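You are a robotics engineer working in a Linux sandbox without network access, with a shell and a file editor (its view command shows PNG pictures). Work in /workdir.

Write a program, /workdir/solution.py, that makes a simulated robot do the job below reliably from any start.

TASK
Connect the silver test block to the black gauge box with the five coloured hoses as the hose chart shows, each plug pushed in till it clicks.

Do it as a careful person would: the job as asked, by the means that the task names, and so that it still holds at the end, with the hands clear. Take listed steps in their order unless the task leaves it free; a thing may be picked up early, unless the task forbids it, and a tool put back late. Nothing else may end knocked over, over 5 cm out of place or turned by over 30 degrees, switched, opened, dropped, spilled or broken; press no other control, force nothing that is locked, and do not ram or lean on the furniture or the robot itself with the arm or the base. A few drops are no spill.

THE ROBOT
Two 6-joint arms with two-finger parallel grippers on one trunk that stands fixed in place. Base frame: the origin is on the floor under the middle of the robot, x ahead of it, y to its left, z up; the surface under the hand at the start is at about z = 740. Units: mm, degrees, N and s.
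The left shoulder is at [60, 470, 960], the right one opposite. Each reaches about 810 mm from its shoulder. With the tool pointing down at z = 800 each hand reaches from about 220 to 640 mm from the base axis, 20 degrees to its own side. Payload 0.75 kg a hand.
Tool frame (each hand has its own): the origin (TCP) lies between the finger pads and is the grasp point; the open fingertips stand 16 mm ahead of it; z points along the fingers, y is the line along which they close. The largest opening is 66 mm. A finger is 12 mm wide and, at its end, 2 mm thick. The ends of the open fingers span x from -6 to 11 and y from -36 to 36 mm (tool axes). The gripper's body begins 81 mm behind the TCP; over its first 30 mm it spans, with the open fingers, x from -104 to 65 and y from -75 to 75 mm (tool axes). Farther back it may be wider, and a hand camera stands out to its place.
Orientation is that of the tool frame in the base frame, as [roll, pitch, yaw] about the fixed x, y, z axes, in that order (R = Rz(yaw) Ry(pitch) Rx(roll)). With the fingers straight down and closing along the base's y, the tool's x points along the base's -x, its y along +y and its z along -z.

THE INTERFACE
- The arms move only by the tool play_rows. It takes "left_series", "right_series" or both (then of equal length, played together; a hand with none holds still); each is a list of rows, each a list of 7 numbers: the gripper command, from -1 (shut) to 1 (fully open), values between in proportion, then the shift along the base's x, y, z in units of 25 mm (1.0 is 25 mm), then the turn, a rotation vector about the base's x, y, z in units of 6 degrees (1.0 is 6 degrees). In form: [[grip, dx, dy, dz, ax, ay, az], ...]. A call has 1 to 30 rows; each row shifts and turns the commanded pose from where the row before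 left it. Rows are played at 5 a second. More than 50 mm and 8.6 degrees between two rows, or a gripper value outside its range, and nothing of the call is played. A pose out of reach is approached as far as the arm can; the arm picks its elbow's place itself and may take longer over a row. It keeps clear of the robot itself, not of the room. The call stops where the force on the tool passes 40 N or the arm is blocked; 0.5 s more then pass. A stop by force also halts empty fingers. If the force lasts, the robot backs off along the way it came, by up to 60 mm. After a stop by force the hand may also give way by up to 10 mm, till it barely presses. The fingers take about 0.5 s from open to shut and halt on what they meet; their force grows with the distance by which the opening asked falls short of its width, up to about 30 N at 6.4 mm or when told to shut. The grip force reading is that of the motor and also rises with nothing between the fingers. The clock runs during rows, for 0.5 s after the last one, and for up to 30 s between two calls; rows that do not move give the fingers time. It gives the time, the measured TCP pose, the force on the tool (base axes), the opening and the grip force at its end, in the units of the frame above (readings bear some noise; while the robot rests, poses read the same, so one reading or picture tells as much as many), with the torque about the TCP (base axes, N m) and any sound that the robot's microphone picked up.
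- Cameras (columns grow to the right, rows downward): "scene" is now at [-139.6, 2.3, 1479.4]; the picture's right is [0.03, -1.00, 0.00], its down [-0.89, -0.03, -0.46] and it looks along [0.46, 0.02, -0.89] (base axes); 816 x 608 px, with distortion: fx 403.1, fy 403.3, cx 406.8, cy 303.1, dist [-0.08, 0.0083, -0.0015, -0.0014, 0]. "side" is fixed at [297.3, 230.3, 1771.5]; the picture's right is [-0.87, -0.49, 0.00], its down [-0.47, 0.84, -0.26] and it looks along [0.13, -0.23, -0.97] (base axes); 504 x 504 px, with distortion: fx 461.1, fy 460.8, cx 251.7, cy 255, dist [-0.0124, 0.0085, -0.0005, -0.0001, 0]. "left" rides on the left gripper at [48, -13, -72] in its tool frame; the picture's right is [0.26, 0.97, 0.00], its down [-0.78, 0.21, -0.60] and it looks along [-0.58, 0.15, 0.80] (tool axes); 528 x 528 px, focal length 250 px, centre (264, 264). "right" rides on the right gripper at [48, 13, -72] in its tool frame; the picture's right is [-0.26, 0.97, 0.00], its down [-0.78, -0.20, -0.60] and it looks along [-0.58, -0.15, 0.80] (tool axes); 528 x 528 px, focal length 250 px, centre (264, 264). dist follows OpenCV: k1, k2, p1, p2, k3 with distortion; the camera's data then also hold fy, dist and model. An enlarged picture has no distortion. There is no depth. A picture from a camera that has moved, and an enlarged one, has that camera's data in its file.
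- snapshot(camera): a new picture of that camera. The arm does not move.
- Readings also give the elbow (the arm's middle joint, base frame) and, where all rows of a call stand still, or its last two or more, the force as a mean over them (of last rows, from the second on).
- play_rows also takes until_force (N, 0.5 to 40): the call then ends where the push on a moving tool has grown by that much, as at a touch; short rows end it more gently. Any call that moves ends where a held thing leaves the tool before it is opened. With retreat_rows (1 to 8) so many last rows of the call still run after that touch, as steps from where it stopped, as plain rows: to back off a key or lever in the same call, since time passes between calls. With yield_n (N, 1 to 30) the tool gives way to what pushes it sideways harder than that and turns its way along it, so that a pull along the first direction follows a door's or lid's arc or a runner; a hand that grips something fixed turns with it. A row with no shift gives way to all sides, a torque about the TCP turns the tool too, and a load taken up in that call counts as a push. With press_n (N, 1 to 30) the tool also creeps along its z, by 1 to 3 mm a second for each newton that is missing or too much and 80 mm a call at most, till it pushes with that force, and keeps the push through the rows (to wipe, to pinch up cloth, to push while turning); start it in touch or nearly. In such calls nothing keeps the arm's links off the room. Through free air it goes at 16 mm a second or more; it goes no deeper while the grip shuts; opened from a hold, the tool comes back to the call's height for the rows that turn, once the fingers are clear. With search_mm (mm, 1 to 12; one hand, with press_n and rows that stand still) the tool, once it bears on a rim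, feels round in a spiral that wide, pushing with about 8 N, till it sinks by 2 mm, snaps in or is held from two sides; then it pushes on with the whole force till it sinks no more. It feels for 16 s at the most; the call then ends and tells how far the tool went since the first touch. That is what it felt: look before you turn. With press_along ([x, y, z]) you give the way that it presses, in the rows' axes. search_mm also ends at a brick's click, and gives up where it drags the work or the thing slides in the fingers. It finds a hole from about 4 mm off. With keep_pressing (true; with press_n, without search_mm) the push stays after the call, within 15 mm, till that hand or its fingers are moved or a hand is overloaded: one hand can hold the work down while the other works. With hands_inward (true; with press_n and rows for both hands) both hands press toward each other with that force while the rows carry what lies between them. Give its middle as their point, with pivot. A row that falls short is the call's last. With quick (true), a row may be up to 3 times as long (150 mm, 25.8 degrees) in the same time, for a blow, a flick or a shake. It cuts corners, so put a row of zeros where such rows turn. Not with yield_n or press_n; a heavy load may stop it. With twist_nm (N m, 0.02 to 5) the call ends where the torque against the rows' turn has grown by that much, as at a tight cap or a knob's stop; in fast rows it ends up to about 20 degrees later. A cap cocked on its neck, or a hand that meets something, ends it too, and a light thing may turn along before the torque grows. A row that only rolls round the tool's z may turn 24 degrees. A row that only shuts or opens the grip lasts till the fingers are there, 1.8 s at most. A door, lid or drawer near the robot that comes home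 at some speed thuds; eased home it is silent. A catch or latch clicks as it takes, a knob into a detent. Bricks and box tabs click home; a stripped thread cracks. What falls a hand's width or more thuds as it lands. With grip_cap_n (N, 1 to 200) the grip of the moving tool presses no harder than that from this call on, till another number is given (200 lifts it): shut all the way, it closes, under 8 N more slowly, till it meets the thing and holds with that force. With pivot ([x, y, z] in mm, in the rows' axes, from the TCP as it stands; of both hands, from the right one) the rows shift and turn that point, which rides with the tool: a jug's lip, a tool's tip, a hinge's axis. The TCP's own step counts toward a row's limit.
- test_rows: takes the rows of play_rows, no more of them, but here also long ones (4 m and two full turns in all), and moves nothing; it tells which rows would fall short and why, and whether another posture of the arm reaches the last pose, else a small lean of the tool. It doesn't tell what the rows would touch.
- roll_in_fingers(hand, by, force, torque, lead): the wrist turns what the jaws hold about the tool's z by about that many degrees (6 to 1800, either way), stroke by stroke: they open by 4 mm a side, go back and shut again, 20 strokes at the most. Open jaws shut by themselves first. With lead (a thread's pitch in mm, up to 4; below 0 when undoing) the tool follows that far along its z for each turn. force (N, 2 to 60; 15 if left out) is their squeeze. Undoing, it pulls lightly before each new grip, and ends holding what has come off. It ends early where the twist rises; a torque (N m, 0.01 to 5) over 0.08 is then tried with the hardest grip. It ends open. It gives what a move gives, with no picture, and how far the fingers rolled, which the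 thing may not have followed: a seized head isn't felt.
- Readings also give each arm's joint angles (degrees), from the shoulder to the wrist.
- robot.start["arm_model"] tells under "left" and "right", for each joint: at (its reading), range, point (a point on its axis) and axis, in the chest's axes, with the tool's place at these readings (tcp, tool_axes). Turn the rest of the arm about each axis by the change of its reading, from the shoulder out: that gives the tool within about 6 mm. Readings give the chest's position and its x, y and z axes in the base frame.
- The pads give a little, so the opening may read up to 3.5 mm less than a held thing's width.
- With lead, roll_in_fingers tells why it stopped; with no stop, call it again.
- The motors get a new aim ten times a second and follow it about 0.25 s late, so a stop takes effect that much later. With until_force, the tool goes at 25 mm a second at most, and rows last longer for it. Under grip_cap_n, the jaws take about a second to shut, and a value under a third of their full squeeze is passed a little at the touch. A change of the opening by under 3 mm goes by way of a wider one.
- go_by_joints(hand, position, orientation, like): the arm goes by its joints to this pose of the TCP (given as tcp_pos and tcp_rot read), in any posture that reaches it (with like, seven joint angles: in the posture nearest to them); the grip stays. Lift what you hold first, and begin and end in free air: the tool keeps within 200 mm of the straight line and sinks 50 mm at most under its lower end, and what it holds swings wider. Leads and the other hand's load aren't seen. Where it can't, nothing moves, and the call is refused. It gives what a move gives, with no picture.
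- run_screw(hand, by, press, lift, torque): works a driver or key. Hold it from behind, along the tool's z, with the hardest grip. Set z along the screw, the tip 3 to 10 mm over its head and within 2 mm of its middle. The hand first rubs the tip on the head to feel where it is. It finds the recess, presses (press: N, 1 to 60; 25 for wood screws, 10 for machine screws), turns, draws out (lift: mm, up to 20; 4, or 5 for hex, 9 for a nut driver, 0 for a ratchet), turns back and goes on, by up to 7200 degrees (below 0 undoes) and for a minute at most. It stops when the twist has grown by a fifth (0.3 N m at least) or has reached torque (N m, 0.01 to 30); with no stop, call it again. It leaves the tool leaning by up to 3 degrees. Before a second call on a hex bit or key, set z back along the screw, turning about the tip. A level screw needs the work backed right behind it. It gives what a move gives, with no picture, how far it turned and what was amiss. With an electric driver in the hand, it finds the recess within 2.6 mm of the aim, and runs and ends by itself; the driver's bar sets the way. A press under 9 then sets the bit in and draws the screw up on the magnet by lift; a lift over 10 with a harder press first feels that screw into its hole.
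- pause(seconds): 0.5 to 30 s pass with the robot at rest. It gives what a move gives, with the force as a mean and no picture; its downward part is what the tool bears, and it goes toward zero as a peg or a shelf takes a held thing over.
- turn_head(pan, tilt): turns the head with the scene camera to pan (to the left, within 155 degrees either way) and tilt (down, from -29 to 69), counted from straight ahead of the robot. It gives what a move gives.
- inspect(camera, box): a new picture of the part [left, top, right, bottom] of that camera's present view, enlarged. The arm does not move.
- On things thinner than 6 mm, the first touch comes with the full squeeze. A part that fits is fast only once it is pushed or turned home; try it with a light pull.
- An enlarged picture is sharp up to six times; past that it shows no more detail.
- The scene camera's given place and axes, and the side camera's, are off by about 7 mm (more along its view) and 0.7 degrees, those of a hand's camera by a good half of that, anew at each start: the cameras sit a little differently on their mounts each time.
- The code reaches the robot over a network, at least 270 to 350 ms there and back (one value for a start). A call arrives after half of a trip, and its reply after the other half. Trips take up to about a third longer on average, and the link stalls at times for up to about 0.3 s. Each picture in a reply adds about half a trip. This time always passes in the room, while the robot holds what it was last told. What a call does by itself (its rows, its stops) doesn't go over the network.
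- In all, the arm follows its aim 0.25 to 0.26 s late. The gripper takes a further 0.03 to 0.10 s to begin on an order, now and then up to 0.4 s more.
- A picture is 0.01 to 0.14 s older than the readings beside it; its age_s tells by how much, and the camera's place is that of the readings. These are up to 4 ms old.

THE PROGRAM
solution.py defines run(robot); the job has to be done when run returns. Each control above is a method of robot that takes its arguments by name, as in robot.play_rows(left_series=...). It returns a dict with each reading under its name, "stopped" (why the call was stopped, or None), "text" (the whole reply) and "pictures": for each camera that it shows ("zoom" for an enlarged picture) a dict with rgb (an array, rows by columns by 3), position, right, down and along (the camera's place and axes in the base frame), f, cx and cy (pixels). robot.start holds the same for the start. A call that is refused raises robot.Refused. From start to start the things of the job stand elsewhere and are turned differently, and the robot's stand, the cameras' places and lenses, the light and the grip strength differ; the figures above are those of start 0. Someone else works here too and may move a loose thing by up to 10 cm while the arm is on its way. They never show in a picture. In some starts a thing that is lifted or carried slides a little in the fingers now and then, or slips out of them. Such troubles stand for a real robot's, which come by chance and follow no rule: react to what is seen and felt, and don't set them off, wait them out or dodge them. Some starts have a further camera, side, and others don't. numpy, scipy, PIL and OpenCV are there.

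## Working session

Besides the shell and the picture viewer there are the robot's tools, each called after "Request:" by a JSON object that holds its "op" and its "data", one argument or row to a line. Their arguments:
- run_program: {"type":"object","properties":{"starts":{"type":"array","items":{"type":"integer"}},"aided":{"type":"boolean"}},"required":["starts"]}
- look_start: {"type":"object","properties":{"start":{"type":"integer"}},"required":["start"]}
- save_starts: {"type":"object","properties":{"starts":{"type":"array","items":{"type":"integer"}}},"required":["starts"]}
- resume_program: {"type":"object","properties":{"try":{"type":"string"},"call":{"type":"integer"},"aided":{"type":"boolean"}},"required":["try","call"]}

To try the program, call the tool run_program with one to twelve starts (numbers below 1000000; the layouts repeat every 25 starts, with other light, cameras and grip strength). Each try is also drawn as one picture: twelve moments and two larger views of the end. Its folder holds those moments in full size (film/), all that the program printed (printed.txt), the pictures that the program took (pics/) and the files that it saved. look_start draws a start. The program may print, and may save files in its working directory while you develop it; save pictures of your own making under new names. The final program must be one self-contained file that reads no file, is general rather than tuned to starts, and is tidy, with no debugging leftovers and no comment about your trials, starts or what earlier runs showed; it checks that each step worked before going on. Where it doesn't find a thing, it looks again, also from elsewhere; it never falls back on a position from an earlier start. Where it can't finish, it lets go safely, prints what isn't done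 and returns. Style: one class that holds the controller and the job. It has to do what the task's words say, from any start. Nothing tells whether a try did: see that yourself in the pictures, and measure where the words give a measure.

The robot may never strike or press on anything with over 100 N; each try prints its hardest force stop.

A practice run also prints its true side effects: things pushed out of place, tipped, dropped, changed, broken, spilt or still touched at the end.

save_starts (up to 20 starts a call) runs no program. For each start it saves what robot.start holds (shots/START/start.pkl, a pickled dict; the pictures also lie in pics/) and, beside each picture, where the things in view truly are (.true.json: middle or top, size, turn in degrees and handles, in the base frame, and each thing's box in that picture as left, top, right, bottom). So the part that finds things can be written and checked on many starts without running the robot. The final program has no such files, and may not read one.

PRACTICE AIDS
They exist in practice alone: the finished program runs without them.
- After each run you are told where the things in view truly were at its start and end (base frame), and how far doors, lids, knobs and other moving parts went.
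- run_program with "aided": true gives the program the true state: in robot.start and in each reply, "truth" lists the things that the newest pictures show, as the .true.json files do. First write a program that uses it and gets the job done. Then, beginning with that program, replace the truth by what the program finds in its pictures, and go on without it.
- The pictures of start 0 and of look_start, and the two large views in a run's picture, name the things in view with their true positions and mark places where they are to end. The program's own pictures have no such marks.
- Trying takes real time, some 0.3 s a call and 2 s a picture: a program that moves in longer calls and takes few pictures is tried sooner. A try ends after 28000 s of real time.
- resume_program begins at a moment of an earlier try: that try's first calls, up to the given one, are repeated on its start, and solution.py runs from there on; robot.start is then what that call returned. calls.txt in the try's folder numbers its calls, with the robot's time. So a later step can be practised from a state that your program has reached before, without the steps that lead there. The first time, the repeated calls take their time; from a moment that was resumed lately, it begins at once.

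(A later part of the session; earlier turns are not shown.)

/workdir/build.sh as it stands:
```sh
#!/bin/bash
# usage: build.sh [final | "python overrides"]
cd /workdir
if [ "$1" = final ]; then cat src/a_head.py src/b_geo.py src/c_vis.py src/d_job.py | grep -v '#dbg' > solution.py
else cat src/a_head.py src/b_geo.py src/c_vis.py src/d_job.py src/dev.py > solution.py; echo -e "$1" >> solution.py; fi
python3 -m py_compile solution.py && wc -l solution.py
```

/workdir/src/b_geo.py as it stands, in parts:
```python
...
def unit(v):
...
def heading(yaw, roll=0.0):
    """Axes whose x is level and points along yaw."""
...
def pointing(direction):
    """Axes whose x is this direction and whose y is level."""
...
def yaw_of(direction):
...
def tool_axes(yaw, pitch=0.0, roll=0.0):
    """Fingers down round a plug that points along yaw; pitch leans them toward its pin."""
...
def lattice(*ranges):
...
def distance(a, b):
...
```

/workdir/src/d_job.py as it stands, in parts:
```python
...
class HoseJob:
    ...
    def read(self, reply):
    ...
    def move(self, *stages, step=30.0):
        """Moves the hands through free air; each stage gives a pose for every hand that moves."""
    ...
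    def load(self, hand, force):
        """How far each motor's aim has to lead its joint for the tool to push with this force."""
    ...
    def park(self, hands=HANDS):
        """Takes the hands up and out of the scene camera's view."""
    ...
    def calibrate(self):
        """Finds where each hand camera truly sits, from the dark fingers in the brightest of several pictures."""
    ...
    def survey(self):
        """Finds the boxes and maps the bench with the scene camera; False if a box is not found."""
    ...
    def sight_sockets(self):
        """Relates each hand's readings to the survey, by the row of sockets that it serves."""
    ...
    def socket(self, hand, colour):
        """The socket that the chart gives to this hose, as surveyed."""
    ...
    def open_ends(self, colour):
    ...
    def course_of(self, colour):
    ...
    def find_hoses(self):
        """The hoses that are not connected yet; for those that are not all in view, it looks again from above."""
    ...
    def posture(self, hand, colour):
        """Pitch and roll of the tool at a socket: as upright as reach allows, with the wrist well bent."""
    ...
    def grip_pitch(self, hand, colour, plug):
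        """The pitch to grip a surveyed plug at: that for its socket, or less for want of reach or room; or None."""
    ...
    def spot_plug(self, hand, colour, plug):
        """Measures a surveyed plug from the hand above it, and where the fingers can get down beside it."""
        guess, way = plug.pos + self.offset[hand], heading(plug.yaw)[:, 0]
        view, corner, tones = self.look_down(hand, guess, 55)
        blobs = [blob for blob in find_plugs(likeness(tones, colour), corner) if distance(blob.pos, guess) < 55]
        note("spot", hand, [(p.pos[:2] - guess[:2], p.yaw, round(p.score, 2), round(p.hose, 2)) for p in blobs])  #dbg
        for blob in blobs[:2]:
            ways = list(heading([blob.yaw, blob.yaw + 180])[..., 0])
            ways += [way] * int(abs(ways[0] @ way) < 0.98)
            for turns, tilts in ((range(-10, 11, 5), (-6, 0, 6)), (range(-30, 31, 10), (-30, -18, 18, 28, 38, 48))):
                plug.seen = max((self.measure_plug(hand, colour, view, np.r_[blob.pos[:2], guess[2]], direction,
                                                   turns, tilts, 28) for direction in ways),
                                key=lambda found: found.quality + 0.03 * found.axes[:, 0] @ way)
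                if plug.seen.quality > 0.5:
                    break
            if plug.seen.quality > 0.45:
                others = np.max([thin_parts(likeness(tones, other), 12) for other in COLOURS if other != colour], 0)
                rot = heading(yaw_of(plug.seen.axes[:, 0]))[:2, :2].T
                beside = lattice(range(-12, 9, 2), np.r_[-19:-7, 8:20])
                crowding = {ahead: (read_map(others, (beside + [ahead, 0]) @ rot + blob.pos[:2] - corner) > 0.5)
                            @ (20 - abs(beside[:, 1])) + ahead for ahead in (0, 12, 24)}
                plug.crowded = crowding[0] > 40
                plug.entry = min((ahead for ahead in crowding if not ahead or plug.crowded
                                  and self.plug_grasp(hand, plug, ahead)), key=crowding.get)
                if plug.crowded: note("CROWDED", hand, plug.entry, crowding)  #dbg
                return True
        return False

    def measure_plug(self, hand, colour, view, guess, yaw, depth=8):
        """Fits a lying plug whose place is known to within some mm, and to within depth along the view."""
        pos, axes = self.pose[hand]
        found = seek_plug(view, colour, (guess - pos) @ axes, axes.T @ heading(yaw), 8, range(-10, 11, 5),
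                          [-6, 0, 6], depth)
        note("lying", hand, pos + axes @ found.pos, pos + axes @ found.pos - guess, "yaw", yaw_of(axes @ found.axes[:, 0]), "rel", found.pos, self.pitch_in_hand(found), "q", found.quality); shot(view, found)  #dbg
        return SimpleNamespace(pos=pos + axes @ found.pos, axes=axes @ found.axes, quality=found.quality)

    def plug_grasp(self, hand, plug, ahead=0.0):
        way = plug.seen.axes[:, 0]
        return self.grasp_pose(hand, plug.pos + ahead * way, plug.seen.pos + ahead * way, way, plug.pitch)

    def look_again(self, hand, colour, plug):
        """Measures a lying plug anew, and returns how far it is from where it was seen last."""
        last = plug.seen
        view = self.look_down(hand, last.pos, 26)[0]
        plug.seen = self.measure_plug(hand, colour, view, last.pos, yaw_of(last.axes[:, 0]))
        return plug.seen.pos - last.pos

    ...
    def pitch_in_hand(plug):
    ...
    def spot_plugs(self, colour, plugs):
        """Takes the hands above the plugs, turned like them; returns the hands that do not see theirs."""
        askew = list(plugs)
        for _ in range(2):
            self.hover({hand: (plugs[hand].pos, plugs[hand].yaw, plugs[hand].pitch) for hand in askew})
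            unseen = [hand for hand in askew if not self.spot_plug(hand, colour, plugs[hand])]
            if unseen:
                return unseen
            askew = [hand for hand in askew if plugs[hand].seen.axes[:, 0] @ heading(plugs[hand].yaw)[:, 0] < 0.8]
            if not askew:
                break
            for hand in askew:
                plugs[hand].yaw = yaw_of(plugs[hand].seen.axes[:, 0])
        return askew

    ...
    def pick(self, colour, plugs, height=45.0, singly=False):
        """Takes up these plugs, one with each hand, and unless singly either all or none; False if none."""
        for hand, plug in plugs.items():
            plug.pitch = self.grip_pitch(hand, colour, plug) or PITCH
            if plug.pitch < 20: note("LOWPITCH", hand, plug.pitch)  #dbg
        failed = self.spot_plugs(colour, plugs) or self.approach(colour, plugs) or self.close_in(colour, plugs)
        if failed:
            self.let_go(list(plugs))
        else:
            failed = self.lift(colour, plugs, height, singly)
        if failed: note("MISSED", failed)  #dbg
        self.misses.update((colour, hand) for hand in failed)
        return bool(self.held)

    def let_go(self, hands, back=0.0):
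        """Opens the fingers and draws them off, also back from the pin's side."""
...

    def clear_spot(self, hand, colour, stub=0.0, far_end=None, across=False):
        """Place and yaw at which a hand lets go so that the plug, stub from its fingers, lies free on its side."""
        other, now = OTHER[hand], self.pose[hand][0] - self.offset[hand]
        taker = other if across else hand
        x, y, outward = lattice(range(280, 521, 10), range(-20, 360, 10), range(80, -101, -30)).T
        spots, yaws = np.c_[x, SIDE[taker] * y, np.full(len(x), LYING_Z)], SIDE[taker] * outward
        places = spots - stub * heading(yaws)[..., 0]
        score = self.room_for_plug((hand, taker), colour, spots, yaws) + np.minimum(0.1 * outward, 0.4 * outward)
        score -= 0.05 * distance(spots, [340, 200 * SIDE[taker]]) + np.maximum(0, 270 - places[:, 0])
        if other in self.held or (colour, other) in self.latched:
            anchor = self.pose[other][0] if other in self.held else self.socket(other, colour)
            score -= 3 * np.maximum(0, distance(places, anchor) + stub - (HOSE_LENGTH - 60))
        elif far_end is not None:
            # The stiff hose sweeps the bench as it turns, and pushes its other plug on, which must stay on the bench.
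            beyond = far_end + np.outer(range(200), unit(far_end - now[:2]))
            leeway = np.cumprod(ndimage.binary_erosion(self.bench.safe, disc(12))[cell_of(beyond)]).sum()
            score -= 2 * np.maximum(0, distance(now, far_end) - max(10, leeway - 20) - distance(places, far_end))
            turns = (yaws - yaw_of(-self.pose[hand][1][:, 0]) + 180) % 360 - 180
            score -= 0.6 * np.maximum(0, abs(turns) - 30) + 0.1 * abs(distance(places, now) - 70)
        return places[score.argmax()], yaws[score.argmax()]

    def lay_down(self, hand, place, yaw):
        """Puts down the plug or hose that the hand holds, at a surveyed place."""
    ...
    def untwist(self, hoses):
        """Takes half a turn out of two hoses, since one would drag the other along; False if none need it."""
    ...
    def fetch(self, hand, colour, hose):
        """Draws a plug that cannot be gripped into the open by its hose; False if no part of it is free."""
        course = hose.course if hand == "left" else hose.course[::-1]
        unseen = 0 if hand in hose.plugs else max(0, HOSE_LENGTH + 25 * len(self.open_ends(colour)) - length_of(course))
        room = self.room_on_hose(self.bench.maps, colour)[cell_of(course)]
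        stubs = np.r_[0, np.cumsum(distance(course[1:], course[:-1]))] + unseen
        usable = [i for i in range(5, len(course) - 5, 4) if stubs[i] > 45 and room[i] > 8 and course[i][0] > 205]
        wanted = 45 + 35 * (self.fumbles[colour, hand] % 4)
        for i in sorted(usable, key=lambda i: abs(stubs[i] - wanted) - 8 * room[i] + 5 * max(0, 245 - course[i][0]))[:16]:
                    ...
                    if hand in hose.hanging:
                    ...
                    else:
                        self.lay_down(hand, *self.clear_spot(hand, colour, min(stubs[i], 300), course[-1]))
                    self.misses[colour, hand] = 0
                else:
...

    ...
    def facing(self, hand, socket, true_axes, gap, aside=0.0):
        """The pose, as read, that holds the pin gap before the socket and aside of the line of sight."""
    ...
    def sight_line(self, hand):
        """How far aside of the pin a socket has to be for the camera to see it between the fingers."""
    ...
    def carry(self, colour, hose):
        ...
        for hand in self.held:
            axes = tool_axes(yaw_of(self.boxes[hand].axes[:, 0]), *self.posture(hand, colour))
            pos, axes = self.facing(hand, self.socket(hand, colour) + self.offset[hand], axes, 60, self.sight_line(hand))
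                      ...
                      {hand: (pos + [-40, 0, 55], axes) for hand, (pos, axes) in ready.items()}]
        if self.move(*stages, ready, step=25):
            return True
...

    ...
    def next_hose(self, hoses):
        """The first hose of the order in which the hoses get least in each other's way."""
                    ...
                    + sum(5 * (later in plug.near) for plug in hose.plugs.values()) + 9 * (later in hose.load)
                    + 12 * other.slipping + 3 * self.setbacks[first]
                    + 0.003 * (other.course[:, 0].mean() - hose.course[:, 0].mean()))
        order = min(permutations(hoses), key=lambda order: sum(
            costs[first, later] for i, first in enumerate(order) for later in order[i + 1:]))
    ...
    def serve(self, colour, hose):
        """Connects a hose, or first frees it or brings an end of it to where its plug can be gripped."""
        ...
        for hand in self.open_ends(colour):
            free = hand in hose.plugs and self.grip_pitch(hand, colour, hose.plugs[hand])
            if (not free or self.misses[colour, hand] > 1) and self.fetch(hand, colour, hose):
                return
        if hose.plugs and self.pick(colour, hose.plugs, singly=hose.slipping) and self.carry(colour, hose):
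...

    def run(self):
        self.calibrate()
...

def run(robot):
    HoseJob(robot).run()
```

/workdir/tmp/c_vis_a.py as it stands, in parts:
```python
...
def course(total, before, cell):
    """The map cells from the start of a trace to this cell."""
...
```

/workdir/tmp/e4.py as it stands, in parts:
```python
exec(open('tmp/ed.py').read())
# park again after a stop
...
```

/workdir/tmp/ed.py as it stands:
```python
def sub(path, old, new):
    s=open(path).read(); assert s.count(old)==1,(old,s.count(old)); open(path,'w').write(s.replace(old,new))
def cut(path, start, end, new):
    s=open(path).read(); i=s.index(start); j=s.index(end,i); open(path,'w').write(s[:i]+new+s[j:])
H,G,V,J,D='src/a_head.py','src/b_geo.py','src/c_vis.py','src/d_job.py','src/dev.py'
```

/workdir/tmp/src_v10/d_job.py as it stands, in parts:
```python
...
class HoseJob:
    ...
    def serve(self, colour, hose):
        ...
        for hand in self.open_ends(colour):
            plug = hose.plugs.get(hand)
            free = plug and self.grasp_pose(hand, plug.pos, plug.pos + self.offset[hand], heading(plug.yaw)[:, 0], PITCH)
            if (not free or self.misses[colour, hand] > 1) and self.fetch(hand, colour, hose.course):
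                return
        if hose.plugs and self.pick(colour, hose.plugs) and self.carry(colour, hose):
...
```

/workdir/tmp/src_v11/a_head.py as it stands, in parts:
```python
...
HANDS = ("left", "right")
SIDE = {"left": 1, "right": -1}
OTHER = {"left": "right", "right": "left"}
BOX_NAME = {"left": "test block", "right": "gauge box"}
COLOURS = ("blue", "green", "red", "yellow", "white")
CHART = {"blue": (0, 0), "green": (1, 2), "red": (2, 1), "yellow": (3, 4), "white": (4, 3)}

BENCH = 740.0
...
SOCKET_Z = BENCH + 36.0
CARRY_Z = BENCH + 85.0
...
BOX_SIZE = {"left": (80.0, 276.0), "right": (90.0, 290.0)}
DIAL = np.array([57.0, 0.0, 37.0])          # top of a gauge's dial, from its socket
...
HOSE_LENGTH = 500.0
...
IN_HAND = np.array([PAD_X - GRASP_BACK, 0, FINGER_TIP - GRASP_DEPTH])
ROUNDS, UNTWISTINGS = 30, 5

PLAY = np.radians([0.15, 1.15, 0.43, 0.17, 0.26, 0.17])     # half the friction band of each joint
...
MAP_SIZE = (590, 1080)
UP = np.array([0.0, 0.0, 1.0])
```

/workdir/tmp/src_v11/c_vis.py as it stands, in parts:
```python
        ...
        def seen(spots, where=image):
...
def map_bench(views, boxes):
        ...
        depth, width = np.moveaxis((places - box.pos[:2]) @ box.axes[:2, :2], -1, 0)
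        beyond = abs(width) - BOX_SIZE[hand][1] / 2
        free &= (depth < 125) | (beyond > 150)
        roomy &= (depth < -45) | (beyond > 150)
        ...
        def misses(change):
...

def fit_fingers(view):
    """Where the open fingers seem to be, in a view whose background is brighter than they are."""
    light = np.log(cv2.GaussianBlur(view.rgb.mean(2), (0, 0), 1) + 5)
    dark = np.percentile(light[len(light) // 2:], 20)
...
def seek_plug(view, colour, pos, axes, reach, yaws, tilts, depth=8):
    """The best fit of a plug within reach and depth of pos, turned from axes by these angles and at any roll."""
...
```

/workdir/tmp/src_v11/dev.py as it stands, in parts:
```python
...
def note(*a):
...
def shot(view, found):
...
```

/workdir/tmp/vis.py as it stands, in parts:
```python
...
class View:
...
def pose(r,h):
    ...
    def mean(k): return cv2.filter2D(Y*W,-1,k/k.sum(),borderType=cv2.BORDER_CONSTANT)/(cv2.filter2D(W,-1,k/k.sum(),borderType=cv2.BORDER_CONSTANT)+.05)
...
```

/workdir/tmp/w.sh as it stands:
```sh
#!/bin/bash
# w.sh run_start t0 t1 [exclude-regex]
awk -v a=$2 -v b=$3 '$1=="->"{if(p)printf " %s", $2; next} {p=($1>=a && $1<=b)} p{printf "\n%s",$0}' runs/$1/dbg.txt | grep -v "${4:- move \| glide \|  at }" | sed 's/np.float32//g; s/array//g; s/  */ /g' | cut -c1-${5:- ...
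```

```bash
cd /workdir; cat > tmp/e5.py <<'E'
exec(open('tmp/ed.py').read())
cut(J,'''            ways = list(heading([blob.yaw, blob.yaw + 180])[..., 0])''','''            if plug.seen.quality > 0.45:
                others''','''            ways = list(heading([blob.yaw, blob.yaw + 180])[..., 0])
            ways = sorted(ways + [way] * int(abs(ways[0] @ way) < 0.98), key=lambda other: -other @ way)
            plug.seen = self.measure_plug(hand, colour, view, np.r_[blob.pos[:2], guess[2]], ways, 28)
''')
cut(J,'    def measure_plug(self','    def plug_grasp(','''    def measure_plug(self, hand, colour, view, guess, ways, depth=8):
        """Fits a lying plug that is near guess and points one of these ways, most likely the first."""
        (pos, axes), fits = self.pose[hand], []
        for turns, tilts in ((range(-10, 11, 5), (-6, 0, 6)), (range(-30, 31, 10), (-30, -18, 18, 28, 38, 48))):
            fits += [seek_plug(view, colour, (guess - pos) @ axes, axes.T @ pointing(way), 8, turns, tilts, depth)
                     for way in ways]
            found = max(fits, key=lambda found: found.quality + 0.03 * ways[0] @ axes @ found.axes[:, 0])
            if found.quality > 0.5:
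                break
        if len(fits) > len(ways): note("STEEP", hand, (axes @ found.axes)[2, 0], found.quality)  #dbg
        note("lying", hand, pos + axes @ found.pos, pos + axes @ found.pos - guess, "yaw", yaw_of(axes @ found.axes[:, 0]), "rel", found.pos, self.pitch_in_hand(found), "q", found.quality); shot(view, found)  #dbg
        return SimpleNamespace(pos=pos + axes @ found.pos, axes=axes @ found.axes, quality=found.quality)

''')
sub(J,"self.measure_plug(hand, colour, view, last.pos, yaw_of(last.axes[:, 0]))","self.measure_plug(hand, colour, view, last.pos, [last.axes[:, 0]])")
sub(J,'''            askew = [hand for hand in askew if plugs[hand].seen.axes[:, 0] @ heading(plugs[hand].yaw)[:, 0] < 0.8]
            if not askew:
                break
            for hand in askew:
                plugs[hand].yaw = yaw_of(plugs[hand].seen.axes[:, 0])
''','''            yaws = {hand: yaw_of(plugs[hand].seen.axes[:, 0]) for hand in askew}
            askew = [hand for hand in askew if np.cos(np.radians(yaws[hand] - plugs[hand].yaw)) < 0.8]
            if not askew:
                break
            for hand in askew:
                plugs[hand].yaw = yaws[hand]
''')
# misses
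sub(J,'''        self.misses.update((colour, hand) for hand in failed)
''','''        self.misses.update((colour, hand) for hand in failed)
        for hand in self.held:
            self.misses[colour, hand] = 0
''')
sub(J,'''            free = hand in hose.plugs and self.grip_pitch(hand, colour, hose.plugs[hand])
            if (not free or self.misses[colour, hand] > 1) and self.fetch(hand, colour, hose):
''','''            plug = hose.plugs.get(hand)
            free = plug and self.misses[colour, hand] < (2 if plug.near else 3) and self.grip_pitch(hand, colour, plug)
            if not free and self.fetch(hand, colour, hose):
''')
# loops that the fingers would hook
sub(J,'''        elif far_end is not None:
            # The stiff''','''        elif far_end is not None:
            # The stiff''')
sub(J,'''        return places[score.argmax()], yaws[score.argmax()]
''','''        for loop in loops:
            # Fingers that stand within a connected hose would pull it out of its socket beyond its reach.
            if cv2.pointPolygonTest(np.float32(self.course_of(loop)), now[:2], False) > 0:
                span = sum(distance(places, self.socket(end, loop)) for end in HANDS)
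                score -= 3 * np.maximum(0, span - HOSE_LENGTH)
        return places[score.argmax()], yaws[score.argmax()]
''')
sub(J,"def clear_spot(self, hand, colour, stub=0.0, far_end=None, across=False):","def clear_spot(self, hand, colour, stub=0.0, far_end=None, loops=(), across=False):")
sub(J,'''                        self.lay_down(hand, *self.clear_spot(hand, colour, min(stubs[i], 300), course[-1]))
''','''                        loops = [other for other in hose.under if not self.open_ends(other)]
                        self.lay_down(hand, *self.clear_spot(hand, colour, min(stubs[i], 300), course[-1], loops))
''')
# order: do not pile all loops on one hose
sub(J,'''                    + 12 * other.slipping + 3 * self.setbacks[first]
''','''                    + 12 * other.slipping + 3 * self.setbacks[first]
                    + (cdist(loop, other.course).min() < 10) * (0.3 + 0.6 * len(set(other.under) - set(hoses)))
''')
E
python3 tmp/e5.py; ./build.sh "ROUNDS=16"; grep -n "def clear_spot" -A32 src/d_job.py; cat tmp/resume.py; grep -n "" runs/046_start107/calls.txt | awk '/turn_head|inspect.*scene/' | head -60 | cut -c1-100 | tail -24
```

```text
1788 solution.py
656:    def clear_spot(self, hand, colour, stub=0.0, far_end=None, loops=(), across=False):
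657-        """Place and yaw at which a hand lets go so that the plug, stub from its fingers, lies free on its side."""
658-        other, now = OTHER[hand], self.pose[hand][0] - self.offset[hand]
659-        taker = other if across else hand
660-        x, y, outward = lattice(range(280, 521, 10), range(-20, 360, 10), range(80, -101, -30)).T
661-        spots, yaws = np.c_[x, SIDE[taker] * y, np.full(len(x), LYING_Z)], SIDE[taker] * outward
662-        places = spots - stub * heading(yaws)[..., 0]
663-        score = self.room_for_plug((hand, taker), colour, spots, yaws) + np.minimum(0.1 * outward, 0.4 * outward)
664-        score -= 0.05 * distance(spots, [340, 200 * SIDE[taker]]) + np.maximum(0, 270 - places[:, 0])
665-        if other in self.held or (colour, other) in self.latched:
666-            anchor = self.pose[other][0] if other in self.held else self.socket(other, colour)
667-            score -= 3 * np.maximum(0, distance(places, anchor) + stub - (HOSE_LENGTH - 60))
668-        elif far_end is not None:
669-            # The stiff hose sweeps the bench as it turns, and pushes its other plug on, which must stay on the bench.
670-            beyond = far_end + np.outer(range(200), unit(far_end - now[:2]))
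671-            leeway = np.cumprod(ndimage.binary_erosion(self.bench.safe, disc(12))[cell_of(beyond)]).sum()
672-            score -= 2 * np.maximum(0, distance(now, far_end) - max(10, leeway - 20) - distance(places, far_end))
673-            turns = (yaws - yaw_of(-self.pose[hand][1][:, 0]) + 180) % 360 - 180
674-            score -= 0.6 * np.maximum(0, abs(turns) - 30) + 0.1 * abs(distance(places, now) - 70)
675-        for loop in loops:
676-            # Fingers that stand within a connected hose would pull it out of its socket beyond its reach.
677-            if cv2.pointPolygonTest(np.float32(self.course_of(loop)), now[:2], False) > 0:
678-                span = sum(distance(places, self.socket(end, loop)) for end in HANDS)
679-                score -= 3 * np.maximum(0, span - HOSE_LENGTH)
680-        return places[score.argmax()], yaws[score.argmax()]
681-
682-    def lay_down(self, hand, place, yaw):
683-        """Puts down the plug or hose that the hand holds, at a surveyed place."""
684-        if self.reply[f"{hand}_finger_gap"] > 1.5:
685-            pitch = np.clip(self.pitch_in_hand(self.held[hand]), -10, 30) if hand in self.held else HOSE_PITCH
686-            note("LAY", hand, place, yaw)  #dbg
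687-            start, spot, axes = self.pose[hand][0], place + self.offset[hand] * [1, 1, 0], tool_axes(yaw, pitch)
688-            height = np.clip(0.5 * distance(spot, start), 45, 90)
ROUNDS=7
_init = HoseJob.__init__
def _resumed(self, robot):
    st = dict(robot.start)
    st.update({k: v for k, v in robot.play_rows(left_series=[[1, 0, 0, 0, 0, 0, 0]] * 5, right_series=[[1, 0, 0, 0, 0, 0, 0]] * 5).items() if k != 'pictures'})
    st['pictures'] = {h: robot.snapshot(camera=h)['pictures'][h] for h in HANDS}; robot.start = st
    _init(self, robot)
    self.latched = {(c, h) for c in COLOURS for h in HANDS}
HoseJob.__init__ = _resumed
5:5 11.2 s turn_head
```

```bash
cd /workdir; python3 - <<'E'
import cv2,numpy as np
print(cv2.__version__, np.__version__)
try: print(cv2.pointPolygonTest(np.float32(np.zeros((0,2))), np.array([1.,2,3])[:2], False))
except Exception as e: print('ERR',e)
print(cv2.pointPolygonTest(np.float32([[0,0],[5,0],[5,5],[0,5]]), np.array([1.,2,3])[:2], False))
E
awk '$2>765 && $2<775' runs/046_start107/calls.txt | head; awk '$2>725 && $2<733' runs/046_start119/calls.txt | head -12
```

```text
4.12.0 2.3.5
-1.0
1.0
480 766.5 s play_rows
481 768.6 s play_rows
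482 772.5 s play_rows
483 772.9 s inspect
484 773.4 s inspect
504 725.8 s play_rows
505 727.8 s play_rows
506 731.6 s play_rows
507 731.9 s inspect
508 732.3 s inspect
```

```bash
cd /workdir; ./build.sh "$(cat tmp/resume.py)"
```

```text
1796 solution.py
```

Request:
{"op": "resume_program", "data": {
  "try": "runs/046_start107",
  "call": 482,
  "aided": true
}}

```text
start 107: the program ran to its end; ended at 889 s after 64 calls; force stops 0; side effects: none; picture: runs/047_start107/film.png
truly, at the start (base frame, mm): blue test hose middle [467.0, 29.0, 745.0]; blue test plug middle [418.0, 297.0, 747.0], turned 4.0 degrees; blue test plug middle [493.0, -238.0, 748.0], turned 172.0 degrees; green test hose middle [313.0, -75.0, 743.0]; green test plug middle [313.0, 198.0, 749.0], turned -179.0 degrees; green test plug middle [313.0, -349.0, 749.0], turned -1.0 degrees; red test hose middle [391.0, -6.0, 743.0]; red test plug middle [377.0, 268.0, 749.0], turned 7.0 degrees; red test plug middle [404.0, -280.0, 749.0], turned 4.0 degrees; yellow test hose middle [490.0, -46.0, 746.0]; yellow test plug middle [478.0, 225.0, 748.0], turned 179.0 degrees; yellow test plug middle [506.0, -318.0, 747.0], turned -3.0 degrees; white test hose middle [310.0, -31.0, 745.0]; white test plug middle [266.0, 237.0, 747.0], turned 0.0 degrees; white test plug middle [362.0, -298.0, 748.0], turned -178.0 degrees; silver test block middle [608.0, 184.0, 773.0], turned -81.0 degrees
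truly, at the end (base frame, mm): blue test hose middle [449.0, 84.0, 762.0]; blue test plug middle [540.0, 274.0, 776.0], turned -79.0 degrees; blue test plug middle [556.0, -19.0, 776.0], turned 91.0 degrees; green test hose middle [444.0, 41.0, 759.0]; green test plug middle [548.0, 225.0, 776.0], turned -59.0 degrees; green test plug middle [557.0, -129.0, 776.0], turned -94.0 degrees; red test hose middle [433.0, 57.0, 753.0]; red test plug middle [556.0, 176.0, 776.0], turned 97.0 degrees; red test plug middle [557.0, -74.0, 776.0], turned 96.0 degrees; yellow test hose middle [460.0, -46.0, 762.0]; yellow test plug middle [563.0, 126.0, 776.0], turned 96.0 degrees; yellow test plug middle [559.0, -238.0, 776.0], turned 90.0 degrees; white test hose middle [449.0, -39.0, 761.0]; white test plug middle [571.0, 77.0, 776.0], turned -81.0 degrees; white test plug middle [560.0, -184.0, 776.0], turned -89.0 degrees; blue check valve middle [360.0, -491.0, 755.0], turned 130.0 degrees
All five hoses are connected.
```

```bash
cd /workdir; python3 tmp/s.py 047 | sed 's/([^)]*)//g'; tmp/w.sh 047_start107 0 900 'glide\|slide\|press\|box \| move \|test_rows\|  at ' 150 | tail -32
```

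```text
107 GONE@788.4 [798.0 blue] STEEP@816.3 R+@879.0

780.5 mount left [-3.07 -3.79 -4.32] 0.89 [-0.12 -0.26 4.88] o001
780.5 mount right [ 8.61 0.36 -5.49] 0.85 [-0.1 -0.28 4.7 ] o002
788.4 GONE blue right 0.00
798.0 row 0.41 [-7. -5. -1. -1.2 3. ]
798.0 offset left [ 7.48 -7.32 4.05]
798.0 row 0.61 [-2. 3.5 -1.5 -0.3 0.9]
798.0 offset right [1.28 2.48 2.03]
798.0 hose blue 535 ['green', 'yellow'] [('right', ([ 357., -135.]), -145.0, (1.4), [])]
798.0 order ('blue',) []
798.0 ==== connect blue
798.0 grasp right [-0.51 0.02 -0.86] 22.00
798.0 grasp right [-0.51 0.02 -0.86] 22.00
816.3 spot right [(([-11.28, -0.48]), -90.0, (1.03), (0.8)), (([-5.28, 33.52]), -45.0, (0.87), (1.0))]
816.3 STEEP right -0.51 0.78
816.3 lying right [ 350.01 -130.75 754.43] [3.01 2.25 3.9 ] yaw -131.82 rel [ 17.45 -10.83 73.41] 57.07 q 0.78 o003
816.3 grasp right [ 0.07 0.08 -0.99] 28.00
825.8 lying right [ 350.37 -131.83 755.43] [ 0.36 -1.08 0.99] yaw -132.35 rel [ 1.8 1.37 34.94] 23.74 q 0.79 o004
825.8 grasp right [ 0.08 0.08 -0.99] 28.00
829.2 lying right [ 350.38 -132.07 755.47] [ 0.01 -0.25 0.05] yaw -132.39 rel [2.53 1.11 9.25] 24.01 q 0.78 o005
835.7 held right [ 2.46 -0.43 8.85] pitch 24.07 yaw -1.41 q 0.83 gap 13.90 o006
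851.9 held right [ 2.55 -0.42 8.82] pitch 24.19 yaw 0.12 q 0.84 gap 13.90 o007
851.9 socket right q 0.73 shown 1.00 sd [0.53 0.04 0.22] [0.53 0.9 0.93] rel [63.94 -7.18 1.12] o008
854.8 held right [ 2.57 -0.41 8.81] pitch 24.21 yaw 0.13 q 0.84 gap 13.90 o009
854.8 socket right q 0.73 shown 1.00 sd [0.36 0.03 0.17] [0.42 0.6 0.62] rel [48.23 -3.07 0.38] o010
858.9 held right [ 2.57 -0.41 8.81] pitch 24.24 yaw 0.13 q 0.83 gap 13.90 o011
858.9 socket right q 0.63 shown 0.70 sd [0.31 0.03 0.16] [0.38 0.48 0.46] rel [34.99 -0.88 -0.77] o012
864.9 lined [57.3 0.13 -0.45] q [42.74 54.04 62.67 1.81 29.48 46.83]
876.5 HEARD snap call 58
879.0 RESULT blue right lean [24. 26.] stuck 7.40 seated True click True [12.19 -0.17 -0.29]
```

```bash
cd /workdir; cp -r src tmp/src_v12a; ./build.sh final; awk 'length>120{print FILENAME": "FNR": "length}' solution.py; python3 -m pyflakes solution.py 2>&1 | head; python3 -m pycodestyle --max-line-length=120 solution.py 2>&1 | head; grep -n "#dbg" src/*.py | grep -v "^\S*\s*note(" | cut -c1-110; grep -n "#" solution.py | grep -v "^\S*\s*# ----" | cut -c1-150
```

```text
1696 solution.py
solution.py: 404: 127
solution.py: 823: 121
solution.py: 976: 122
solution.py: 1403: 122
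solution.py: 1455: 124
solution.py: 1495: 121
solution.py: 1500: 125
solution.py: 1501: 129
solution.py: 1502: 128
python3.13: No module named pyflakes
python3.13: No module named pycodestyle
src/c_vis.py:392:                           points=points, support=support, sd=np.sqrt(np.diag(np.linalg.inv(n
src/c_vis.py:412:    keep(view, colour, pos, axes, reach, yaws, tilts)  #dbg
src/d_job.py:53:            if "out of reach" in self.reply["text"]: note("SHORT", [k + str(v) for k, v in sel
src/d_job.py:287:        peeked(views)  #dbg
src/d_job.py:315:        if seen < 0.6: note("GONE", colour, hand, seen)  #dbg
src/d_job.py:477:                if plug.crowded: note("CROWDED", hand, plug.entry, crowding)  #dbg
src/d_job.py:490:        if len(fits) > len(ways): note("STEEP", hand, (axes @ found.axes)[2, 0], found.qualit
src/d_job.py:565:        if not self.held[hand].firm: note("BADHOLD", hand)  #dbg
src/d_job.py:619:            if plug.pitch < 20: note("LOWPITCH", hand, plug.pitch)  #dbg
src/d_job.py:625:        if failed: note("MISSED", failed)  #dbg
src/d_job.py:1022:            else: note("NOSOCKET", hand)  #dbg
26:LYING_Z = BENCH + 8.5                       # axis of a plug that lies on the bench
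32:DIAL = np.array([57.0, 0.0, 37.0])          # top of a gauge's dial, from its socket
33:HEXAGON, PIN_TIP = 12.77, 24.4              # from the middle of the plug's hexagon to its ends
34:SEAT = 7.4                                  # depth of the pin at the catch
36:PAD_X, FINGER_TIP = 2.5, 16.0               # middle and end of the fingers, tool axes
38:GRASP_BACK = 1.5                            # pads behind the middle of the hexagon
39:PITCH = 22.0                                # lean of the tool that keeps the fingers off the box
41:GRASP_DEPTH = 5.0                           # fingertips below the axis of a held plug
42:CROWDED_RISE = 2.0                          # less depth beside another hose, so as not to lift that too
46:PLAY = np.radians([0.15, 1.15, 0.43, 0.17, 0.26, 0.17])     # half the friction band of each joint
47:STIFFNESS = np.array([100.0, 95.0, 190.0, 40.0, 90.0, 60.0])  # N m per radian
48:WRIST, ARM = 200.0, 606.0                   # from the TCP to the wrist, and on to the shoulder
49:LONGEST_SPAN = 580.0                        # of the wrist from the shoulder, with the elbow still bent
51:MAP_CORNER = np.array([160.0, -540.0])      # top view of the bench, one cell a mm
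421:# An outline gives, for an eye in the thing's own axes, points on its visible edges, their
422:# tangents, and the way out of the thing (zero on edges that lie within its silhouette).
650:        self.aim = dict(self.joints)            # where the motors are pulling each joint
658:        self.skew = {hand: np.eye(3) for hand in HANDS}         # true tool axes within the read ones
659:        self.offset = {hand: np.zeros(3) for hand in HANDS}     # a hand's places less the survey's
662:        self.misses, self.fumbles = Counter(), Counter()        # failed grasps of each plug, and of its hose
819:            # The tool tips no farther than the thing has, or it would lever the loaded finger off it.
989:        # Lifting this hose also lifts the loose ones that lie on a connected one that lies on it.
1138:                # The fingers go down close to the plug and then spread, or they would trap the other hose.
1148:        lead = {hand: np.zeros(3) for hand in hands}        # against another hose that holds a finger back
1213:            # A leaning hand first draws its plug to where it could be gripped upright.
1223:        # A plug that is only tilted is taken along all the same, to be gripped anew in the open.
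1286:            # The stiff hose sweeps the bench as it turns, and pushes its other plug on, which must stay on the bench.
1293:            # Fingers that stand within a connected hose would pull it out of its socket beyond its reach.
1452:            # The hose runs under the front edge, so the box goes backward, by a dial clear of the chart.
1499:            # High and near the robot, other loops slide off it; laid down going forward, it pushes none away.
```

```bash
cd /workdir; for n in 404 823 976 1403 1455 1495 1500 1501 1502; do sed -n ${n}p solution.py; done; sed -n 385,395p src/c_vis.py
```

```text
        corners = box.pos + lattice([-3, BOX_SIZE[hand][0]], np.array([-0.5, 0.5]) * BOX_SIZE[hand][1], [-36, 32]) @ box.axes.T
            lead = self.load(hand, arc.force * rot @ unit(tangent) - 3 * UP) + PLAY * np.sign(joints - self.joints[hand])
        leftness = tips[:, 1] if len(ends) == 2 else (SIDE[ends[0]] * distance(tips, self.socket(OTHER[ends[0]], colour)))
        for i in sorted(usable, key=lambda i: abs(stubs[i] - wanted) - 8 * room[i] + 5 * max(0, 245 - course[i][0]))[:16]:
        dial, to_edge = box.pos + self.offset["right"] + box.axes @ dial, -box.axes @ [lever, 0, SOCKET_Z + DIAL[2] - BENCH]
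            pos, axes = self.facing(hand, self.socket(hand, colour) + self.offset[hand], axes, 60, self.sight_line(hand))
            stages = [{hand: (np.r_[max(pos[0] - 30, 260), pos[1], BENCH + 140], axes) for hand, (pos, axes) in now.items()},
                      {hand: (np.r_[np.clip(pos[0], 260, 300), pos[1], BENCH + 280], axes) for hand, (pos, axes) in now.items()},
                      {hand: (np.r_[max(pos[0] - 150, 270), pos[1], BENCH + 230], axes) for hand, (pos, axes) in ready.items()}]
            strayed = np.r_[first_axes.T @ (pos - first_pos), turn_between(np.eye(3), first_axes.T @ axes)]
            normal = jacobian.T @ (jacobian * weight[:, None]) + np.diag(prior)
            change = -np.linalg.solve(normal, jacobian.T @ (weight * miss) + prior * strayed)
            pos, axes = pos + first_axes @ change[:3], axes @ turn(change[3:])
    support = sure / (1 + (misses(np.zeros(6)) / 0.8) ** 2)
    shown = sample(view.clear, pixels[None]).mean()
    return SimpleNamespace(pos=pos, axes=axes, shown=shown, quality=support.mean() / max(shown, 0.3),
                           points=points, support=support, sd=np.sqrt(np.diag(np.linalg.inv(normal))),  #dbg
                           )
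```

```bash
cd /workdir; cat > tmp/e6.py <<'E'
exec(open('tmp/ed.py').read())
cut(V,"    return SimpleNamespace(pos=pos, axes=axes, shown=shown, quality","\n\ndef fit_fingers","""    if DEV: return SimpleNamespace(pos=pos, axes=axes, shown=shown, quality=support.mean() / max(shown, 0.3), points=points, support=support, sd=np.sqrt(np.diag(np.linalg.inv(normal))))  #dbg
    return SimpleNamespace(pos=pos, axes=axes, shown=shown, quality=support.mean() / max(shown, 0.3))
""")
sub(H,"UP = np.array([0.0, 0.0, 1.0])\n","UP = np.array([0.0, 0.0, 1.0])\nDEV = True  #dbg\n")
sub(H,'CHART = {"blue"','''# The hose chart: each colour's socket on the block and on the gauge box, counted from the left from 0.
# The block's are INLET, SOAP, HEAD, BYPASS and OUTLET, and the box's are numbered 1 to 5.
CHART = {"blue"''')
sub(V,'''        corners = box.pos + lattice([-3, BOX_SIZE[hand][0]], np.array([-0.5, 0.5]) * BOX_SIZE[hand][1], [-36, 32]) @ box.axes.T
''','''        corners = box.pos + lattice([-3, BOX_SIZE[hand][0]], [-half, half], [-36, 32]) @ box.axes.T
''')
sub(V,'''        beyond = abs(width) - BOX_SIZE[hand][1] / 2
''','''        half = BOX_SIZE[hand][1] / 2
        beyond = abs(width) - half
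''')
sub(J,'''            lead = self.load(hand, arc.force * rot @ unit(tangent) - 3 * UP) + PLAY * np.sign(joints - self.joints[hand])
''','''            lead = self.load(hand, arc.force * rot @ unit(tangent) - 3 * UP)
            lead += PLAY * np.sign(joints - self.joints[hand])
''')
sub(J,'''        leftness = tips[:, 1] if len(ends) == 2 else (SIDE[ends[0]] * distance(tips, self.socket(OTHER[ends[0]], colour)))
''','''        leftness = tips[:, 1] if len(ends) == 2 else SIDE[ends[0]] * distance(tips, self.socket(OTHER[ends[0]], colour))
''')
sub(J,'''        for i in sorted(usable, key=lambda i: abs(stubs[i] - wanted) - 8 * room[i] + 5 * max(0, 245 - course[i][0]))[:16]:
''','''        usable.sort(key=lambda i: abs(stubs[i] - wanted) - 8 * room[i] + 5 * max(0, 245 - course[i][0]))
        for i in usable[:16]:
''')
sub(J,'''        dial, to_edge = box.pos + self.offset["right"] + box.axes @ dial, -box.axes @ [lever, 0, SOCKET_Z + DIAL[2] - BENCH]
''','''        dial = box.pos + self.offset["right"] + box.axes @ dial
        to_edge = -box.axes @ [lever, 0, SOCKET_Z + DIAL[2] - BENCH]
''')
cut(J,'''            axes = tool_axes(yaw_of(self.boxes[hand].axes[:, 0]), *self.posture(hand, colour))''','''        if self.move(*stages, ready, step=25):''','''            socket = self.socket(hand, colour) + self.offset[hand]
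            axes = tool_axes(yaw_of(self.boxes[hand].axes[:, 0]), *self.posture(hand, colour))
            pos, axes = self.facing(hand, socket, axes, 60, self.sight_line(hand))
            ready[hand] = np.r_[pos[:2], CARRY_Z], axes
        now, then = [(hand, *self.pose[hand]) for hand in ready], [(hand, *ready[hand]) for hand in ready]
        if len(ready) == 2 and not hose.load:
            # High and near the robot, other loops slide off it; laid down going forward, it pushes none away.
            stages = [{hand: (np.r_[max(pos[0] - 30, 260), pos[1], BENCH + 140], axes) for hand, pos, axes in now},
                      {hand: (np.r_[np.clip(pos[0], 260, 300), pos[1], BENCH + 280], axes) for hand, pos, axes in now},
                      {hand: (np.r_[max(pos[0] - 150, 270), pos[1], BENCH + 230], axes) for hand, pos, axes in then}]
        else:
            stages = [{hand: (np.r_[(pos * 3 + ready[hand][0])[:2] / 4, BENCH + 130], axes) for hand, pos, axes in now},
                      {hand: (pos + [-40, 0, 55], axes) for hand, pos, axes in then}]
''')
cut(J,"    def run(self):","\n\ndef run(robot):",'''    def connect_all(self):
        """Surveys the bench and serves one hose, over and over, till a survey shows all plugs in their sockets."""
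        self.calibrate()
        untwistings = 0
        for rounds_left in range(ROUNDS, -1, -1):
            self.park()
            if not self.survey():
                print("The test block or the gauge box is not to be found.")
                return
            if rounds_left == ROUNDS:
                self.sight_sockets()
            hoses = self.find_hoses() if rounds_left else {}
            if not hoses:
                return
            pinned = [colour for colour in hoses if hoses[colour].pinned]
            if not pinned and untwistings < UNTWISTINGS and self.untwist(hoses):
                untwistings += 1
                continue
            colour = pinned[0] if pinned else self.next_hose(hoses)
            before = len(self.latched)
            self.serve(colour, hoses[colour])
            self.setbacks[colour] += 0.5 * (len(self.latched) == before)

    def run(self):
        try:
            self.connect_all()
        except self.robot.Refused as refusal:
            print(f"The robot refused a move: {refusal}")
            self.let_go([hand for hand in HANDS if self.opening[hand] == 0])
            self.park()
        missing = [f"{colour} hose at the {BOX_NAME[hand]}" for colour in COLOURS for hand in self.open_ends(colour)]
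        print("Not connected: " + ", ".join(missing) if missing else "All five hoses are connected.")
''')
sub(H,"ROUNDS, UNTWISTINGS = 30, 5","ROUNDS, UNTWISTINGS = 30, 6")
E
python3 tmp/e6.py; ./build.sh final; awk 'length>120{print FILENAME": "FNR": "length}' solution.py; cat > tmp/lint.py <<'E'
import ast,re,builtins,collections
s=open('solution.py').read(); t=ast.parse(s)
words=collections.Counter(re.findall(r'\w+',re.sub(r'#.*|"""[\s\S]*?"""','',s)))
for n in ast.walk(t):
    if isinstance(n,ast.FunctionDef):
        if words[n.name]<2 and not n.name.startswith('__'): print('unused def',n.name)
        st={x.id for x in ast.walk(n) if isinstance(x,ast.Name) and isinstance(x.ctx,ast.Store)}|{a.arg for a in n.args.args}
        ld={x.id for x in ast.walk(n) if isinstance(x,ast.Name) and isinstance(x.ctx,ast.Load)}
        u=[x for x in st-ld if not x.startswith('_') and x!='self']
        if u: print('unused local',n.name,u)
top=set()
for n in t.body:
    if isinstance(n,ast.Assign):
        for x in ast.walk(n.targets[0]):
            if isinstance(x,ast.Name):
                top.add(x.id)
                if words[x.id]<2: print('unused const',x.id)
    if isinstance(n,(ast.Import,ast.ImportFrom)):
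        for a in n.names:
            top.add(a.asname or a.name)
            if words[a.asname or a.name]<2: print('unused import',a.name)
    if isinstance(n,(ast.FunctionDef,ast.ClassDef)): top.add(n.name)
for f in [n for n in t.body if isinstance(n,ast.FunctionDef)]+[m for n in t.body if isinstance(n,ast.ClassDef) for m in n.body if isinstance(m,ast.FunctionDef)]:
    known={x.id for x in ast.walk(f) if isinstance(x,ast.Name) and isinstance(x.ctx,ast.Store)}|{x.arg for x in ast.walk(f) if isinstance(x,ast.arg)}|{x.name for x in ast.walk(f) if isinstance(x,(ast.FunctionDef,ast.ExceptHandler))}
    u={x.id for x in ast.walk(f) if isinstance(x,ast.Name)}-known-top-set(dir(builtins))
    if u: print('undefined',f.name,u)
st={x.attr for x in ast.walk(t) if isinstance(x,ast.Attribute) and isinstance(x.ctx,ast.Store)}|{k.arg for x in ast.walk(t) if isinstance(x,ast.Call) and getattr(x.func,'id','')=='SimpleNamespace' for k in x.keywords}
print('unread attrs',st-{x.attr for x in ast.walk(t) if isinstance(x,ast.Attribute) and isinstance(x.ctx,ast.Load)})
E
python3 tmp/lint.py
```

```text
1710 solution.py
unread attrs set()
```

```bash
cd /workdir; rm -rf tmp/src_v12a; cp -r src tmp/src_v12; ./build.sh "ROUNDS=20"
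```

```text
1803 solution.py
```

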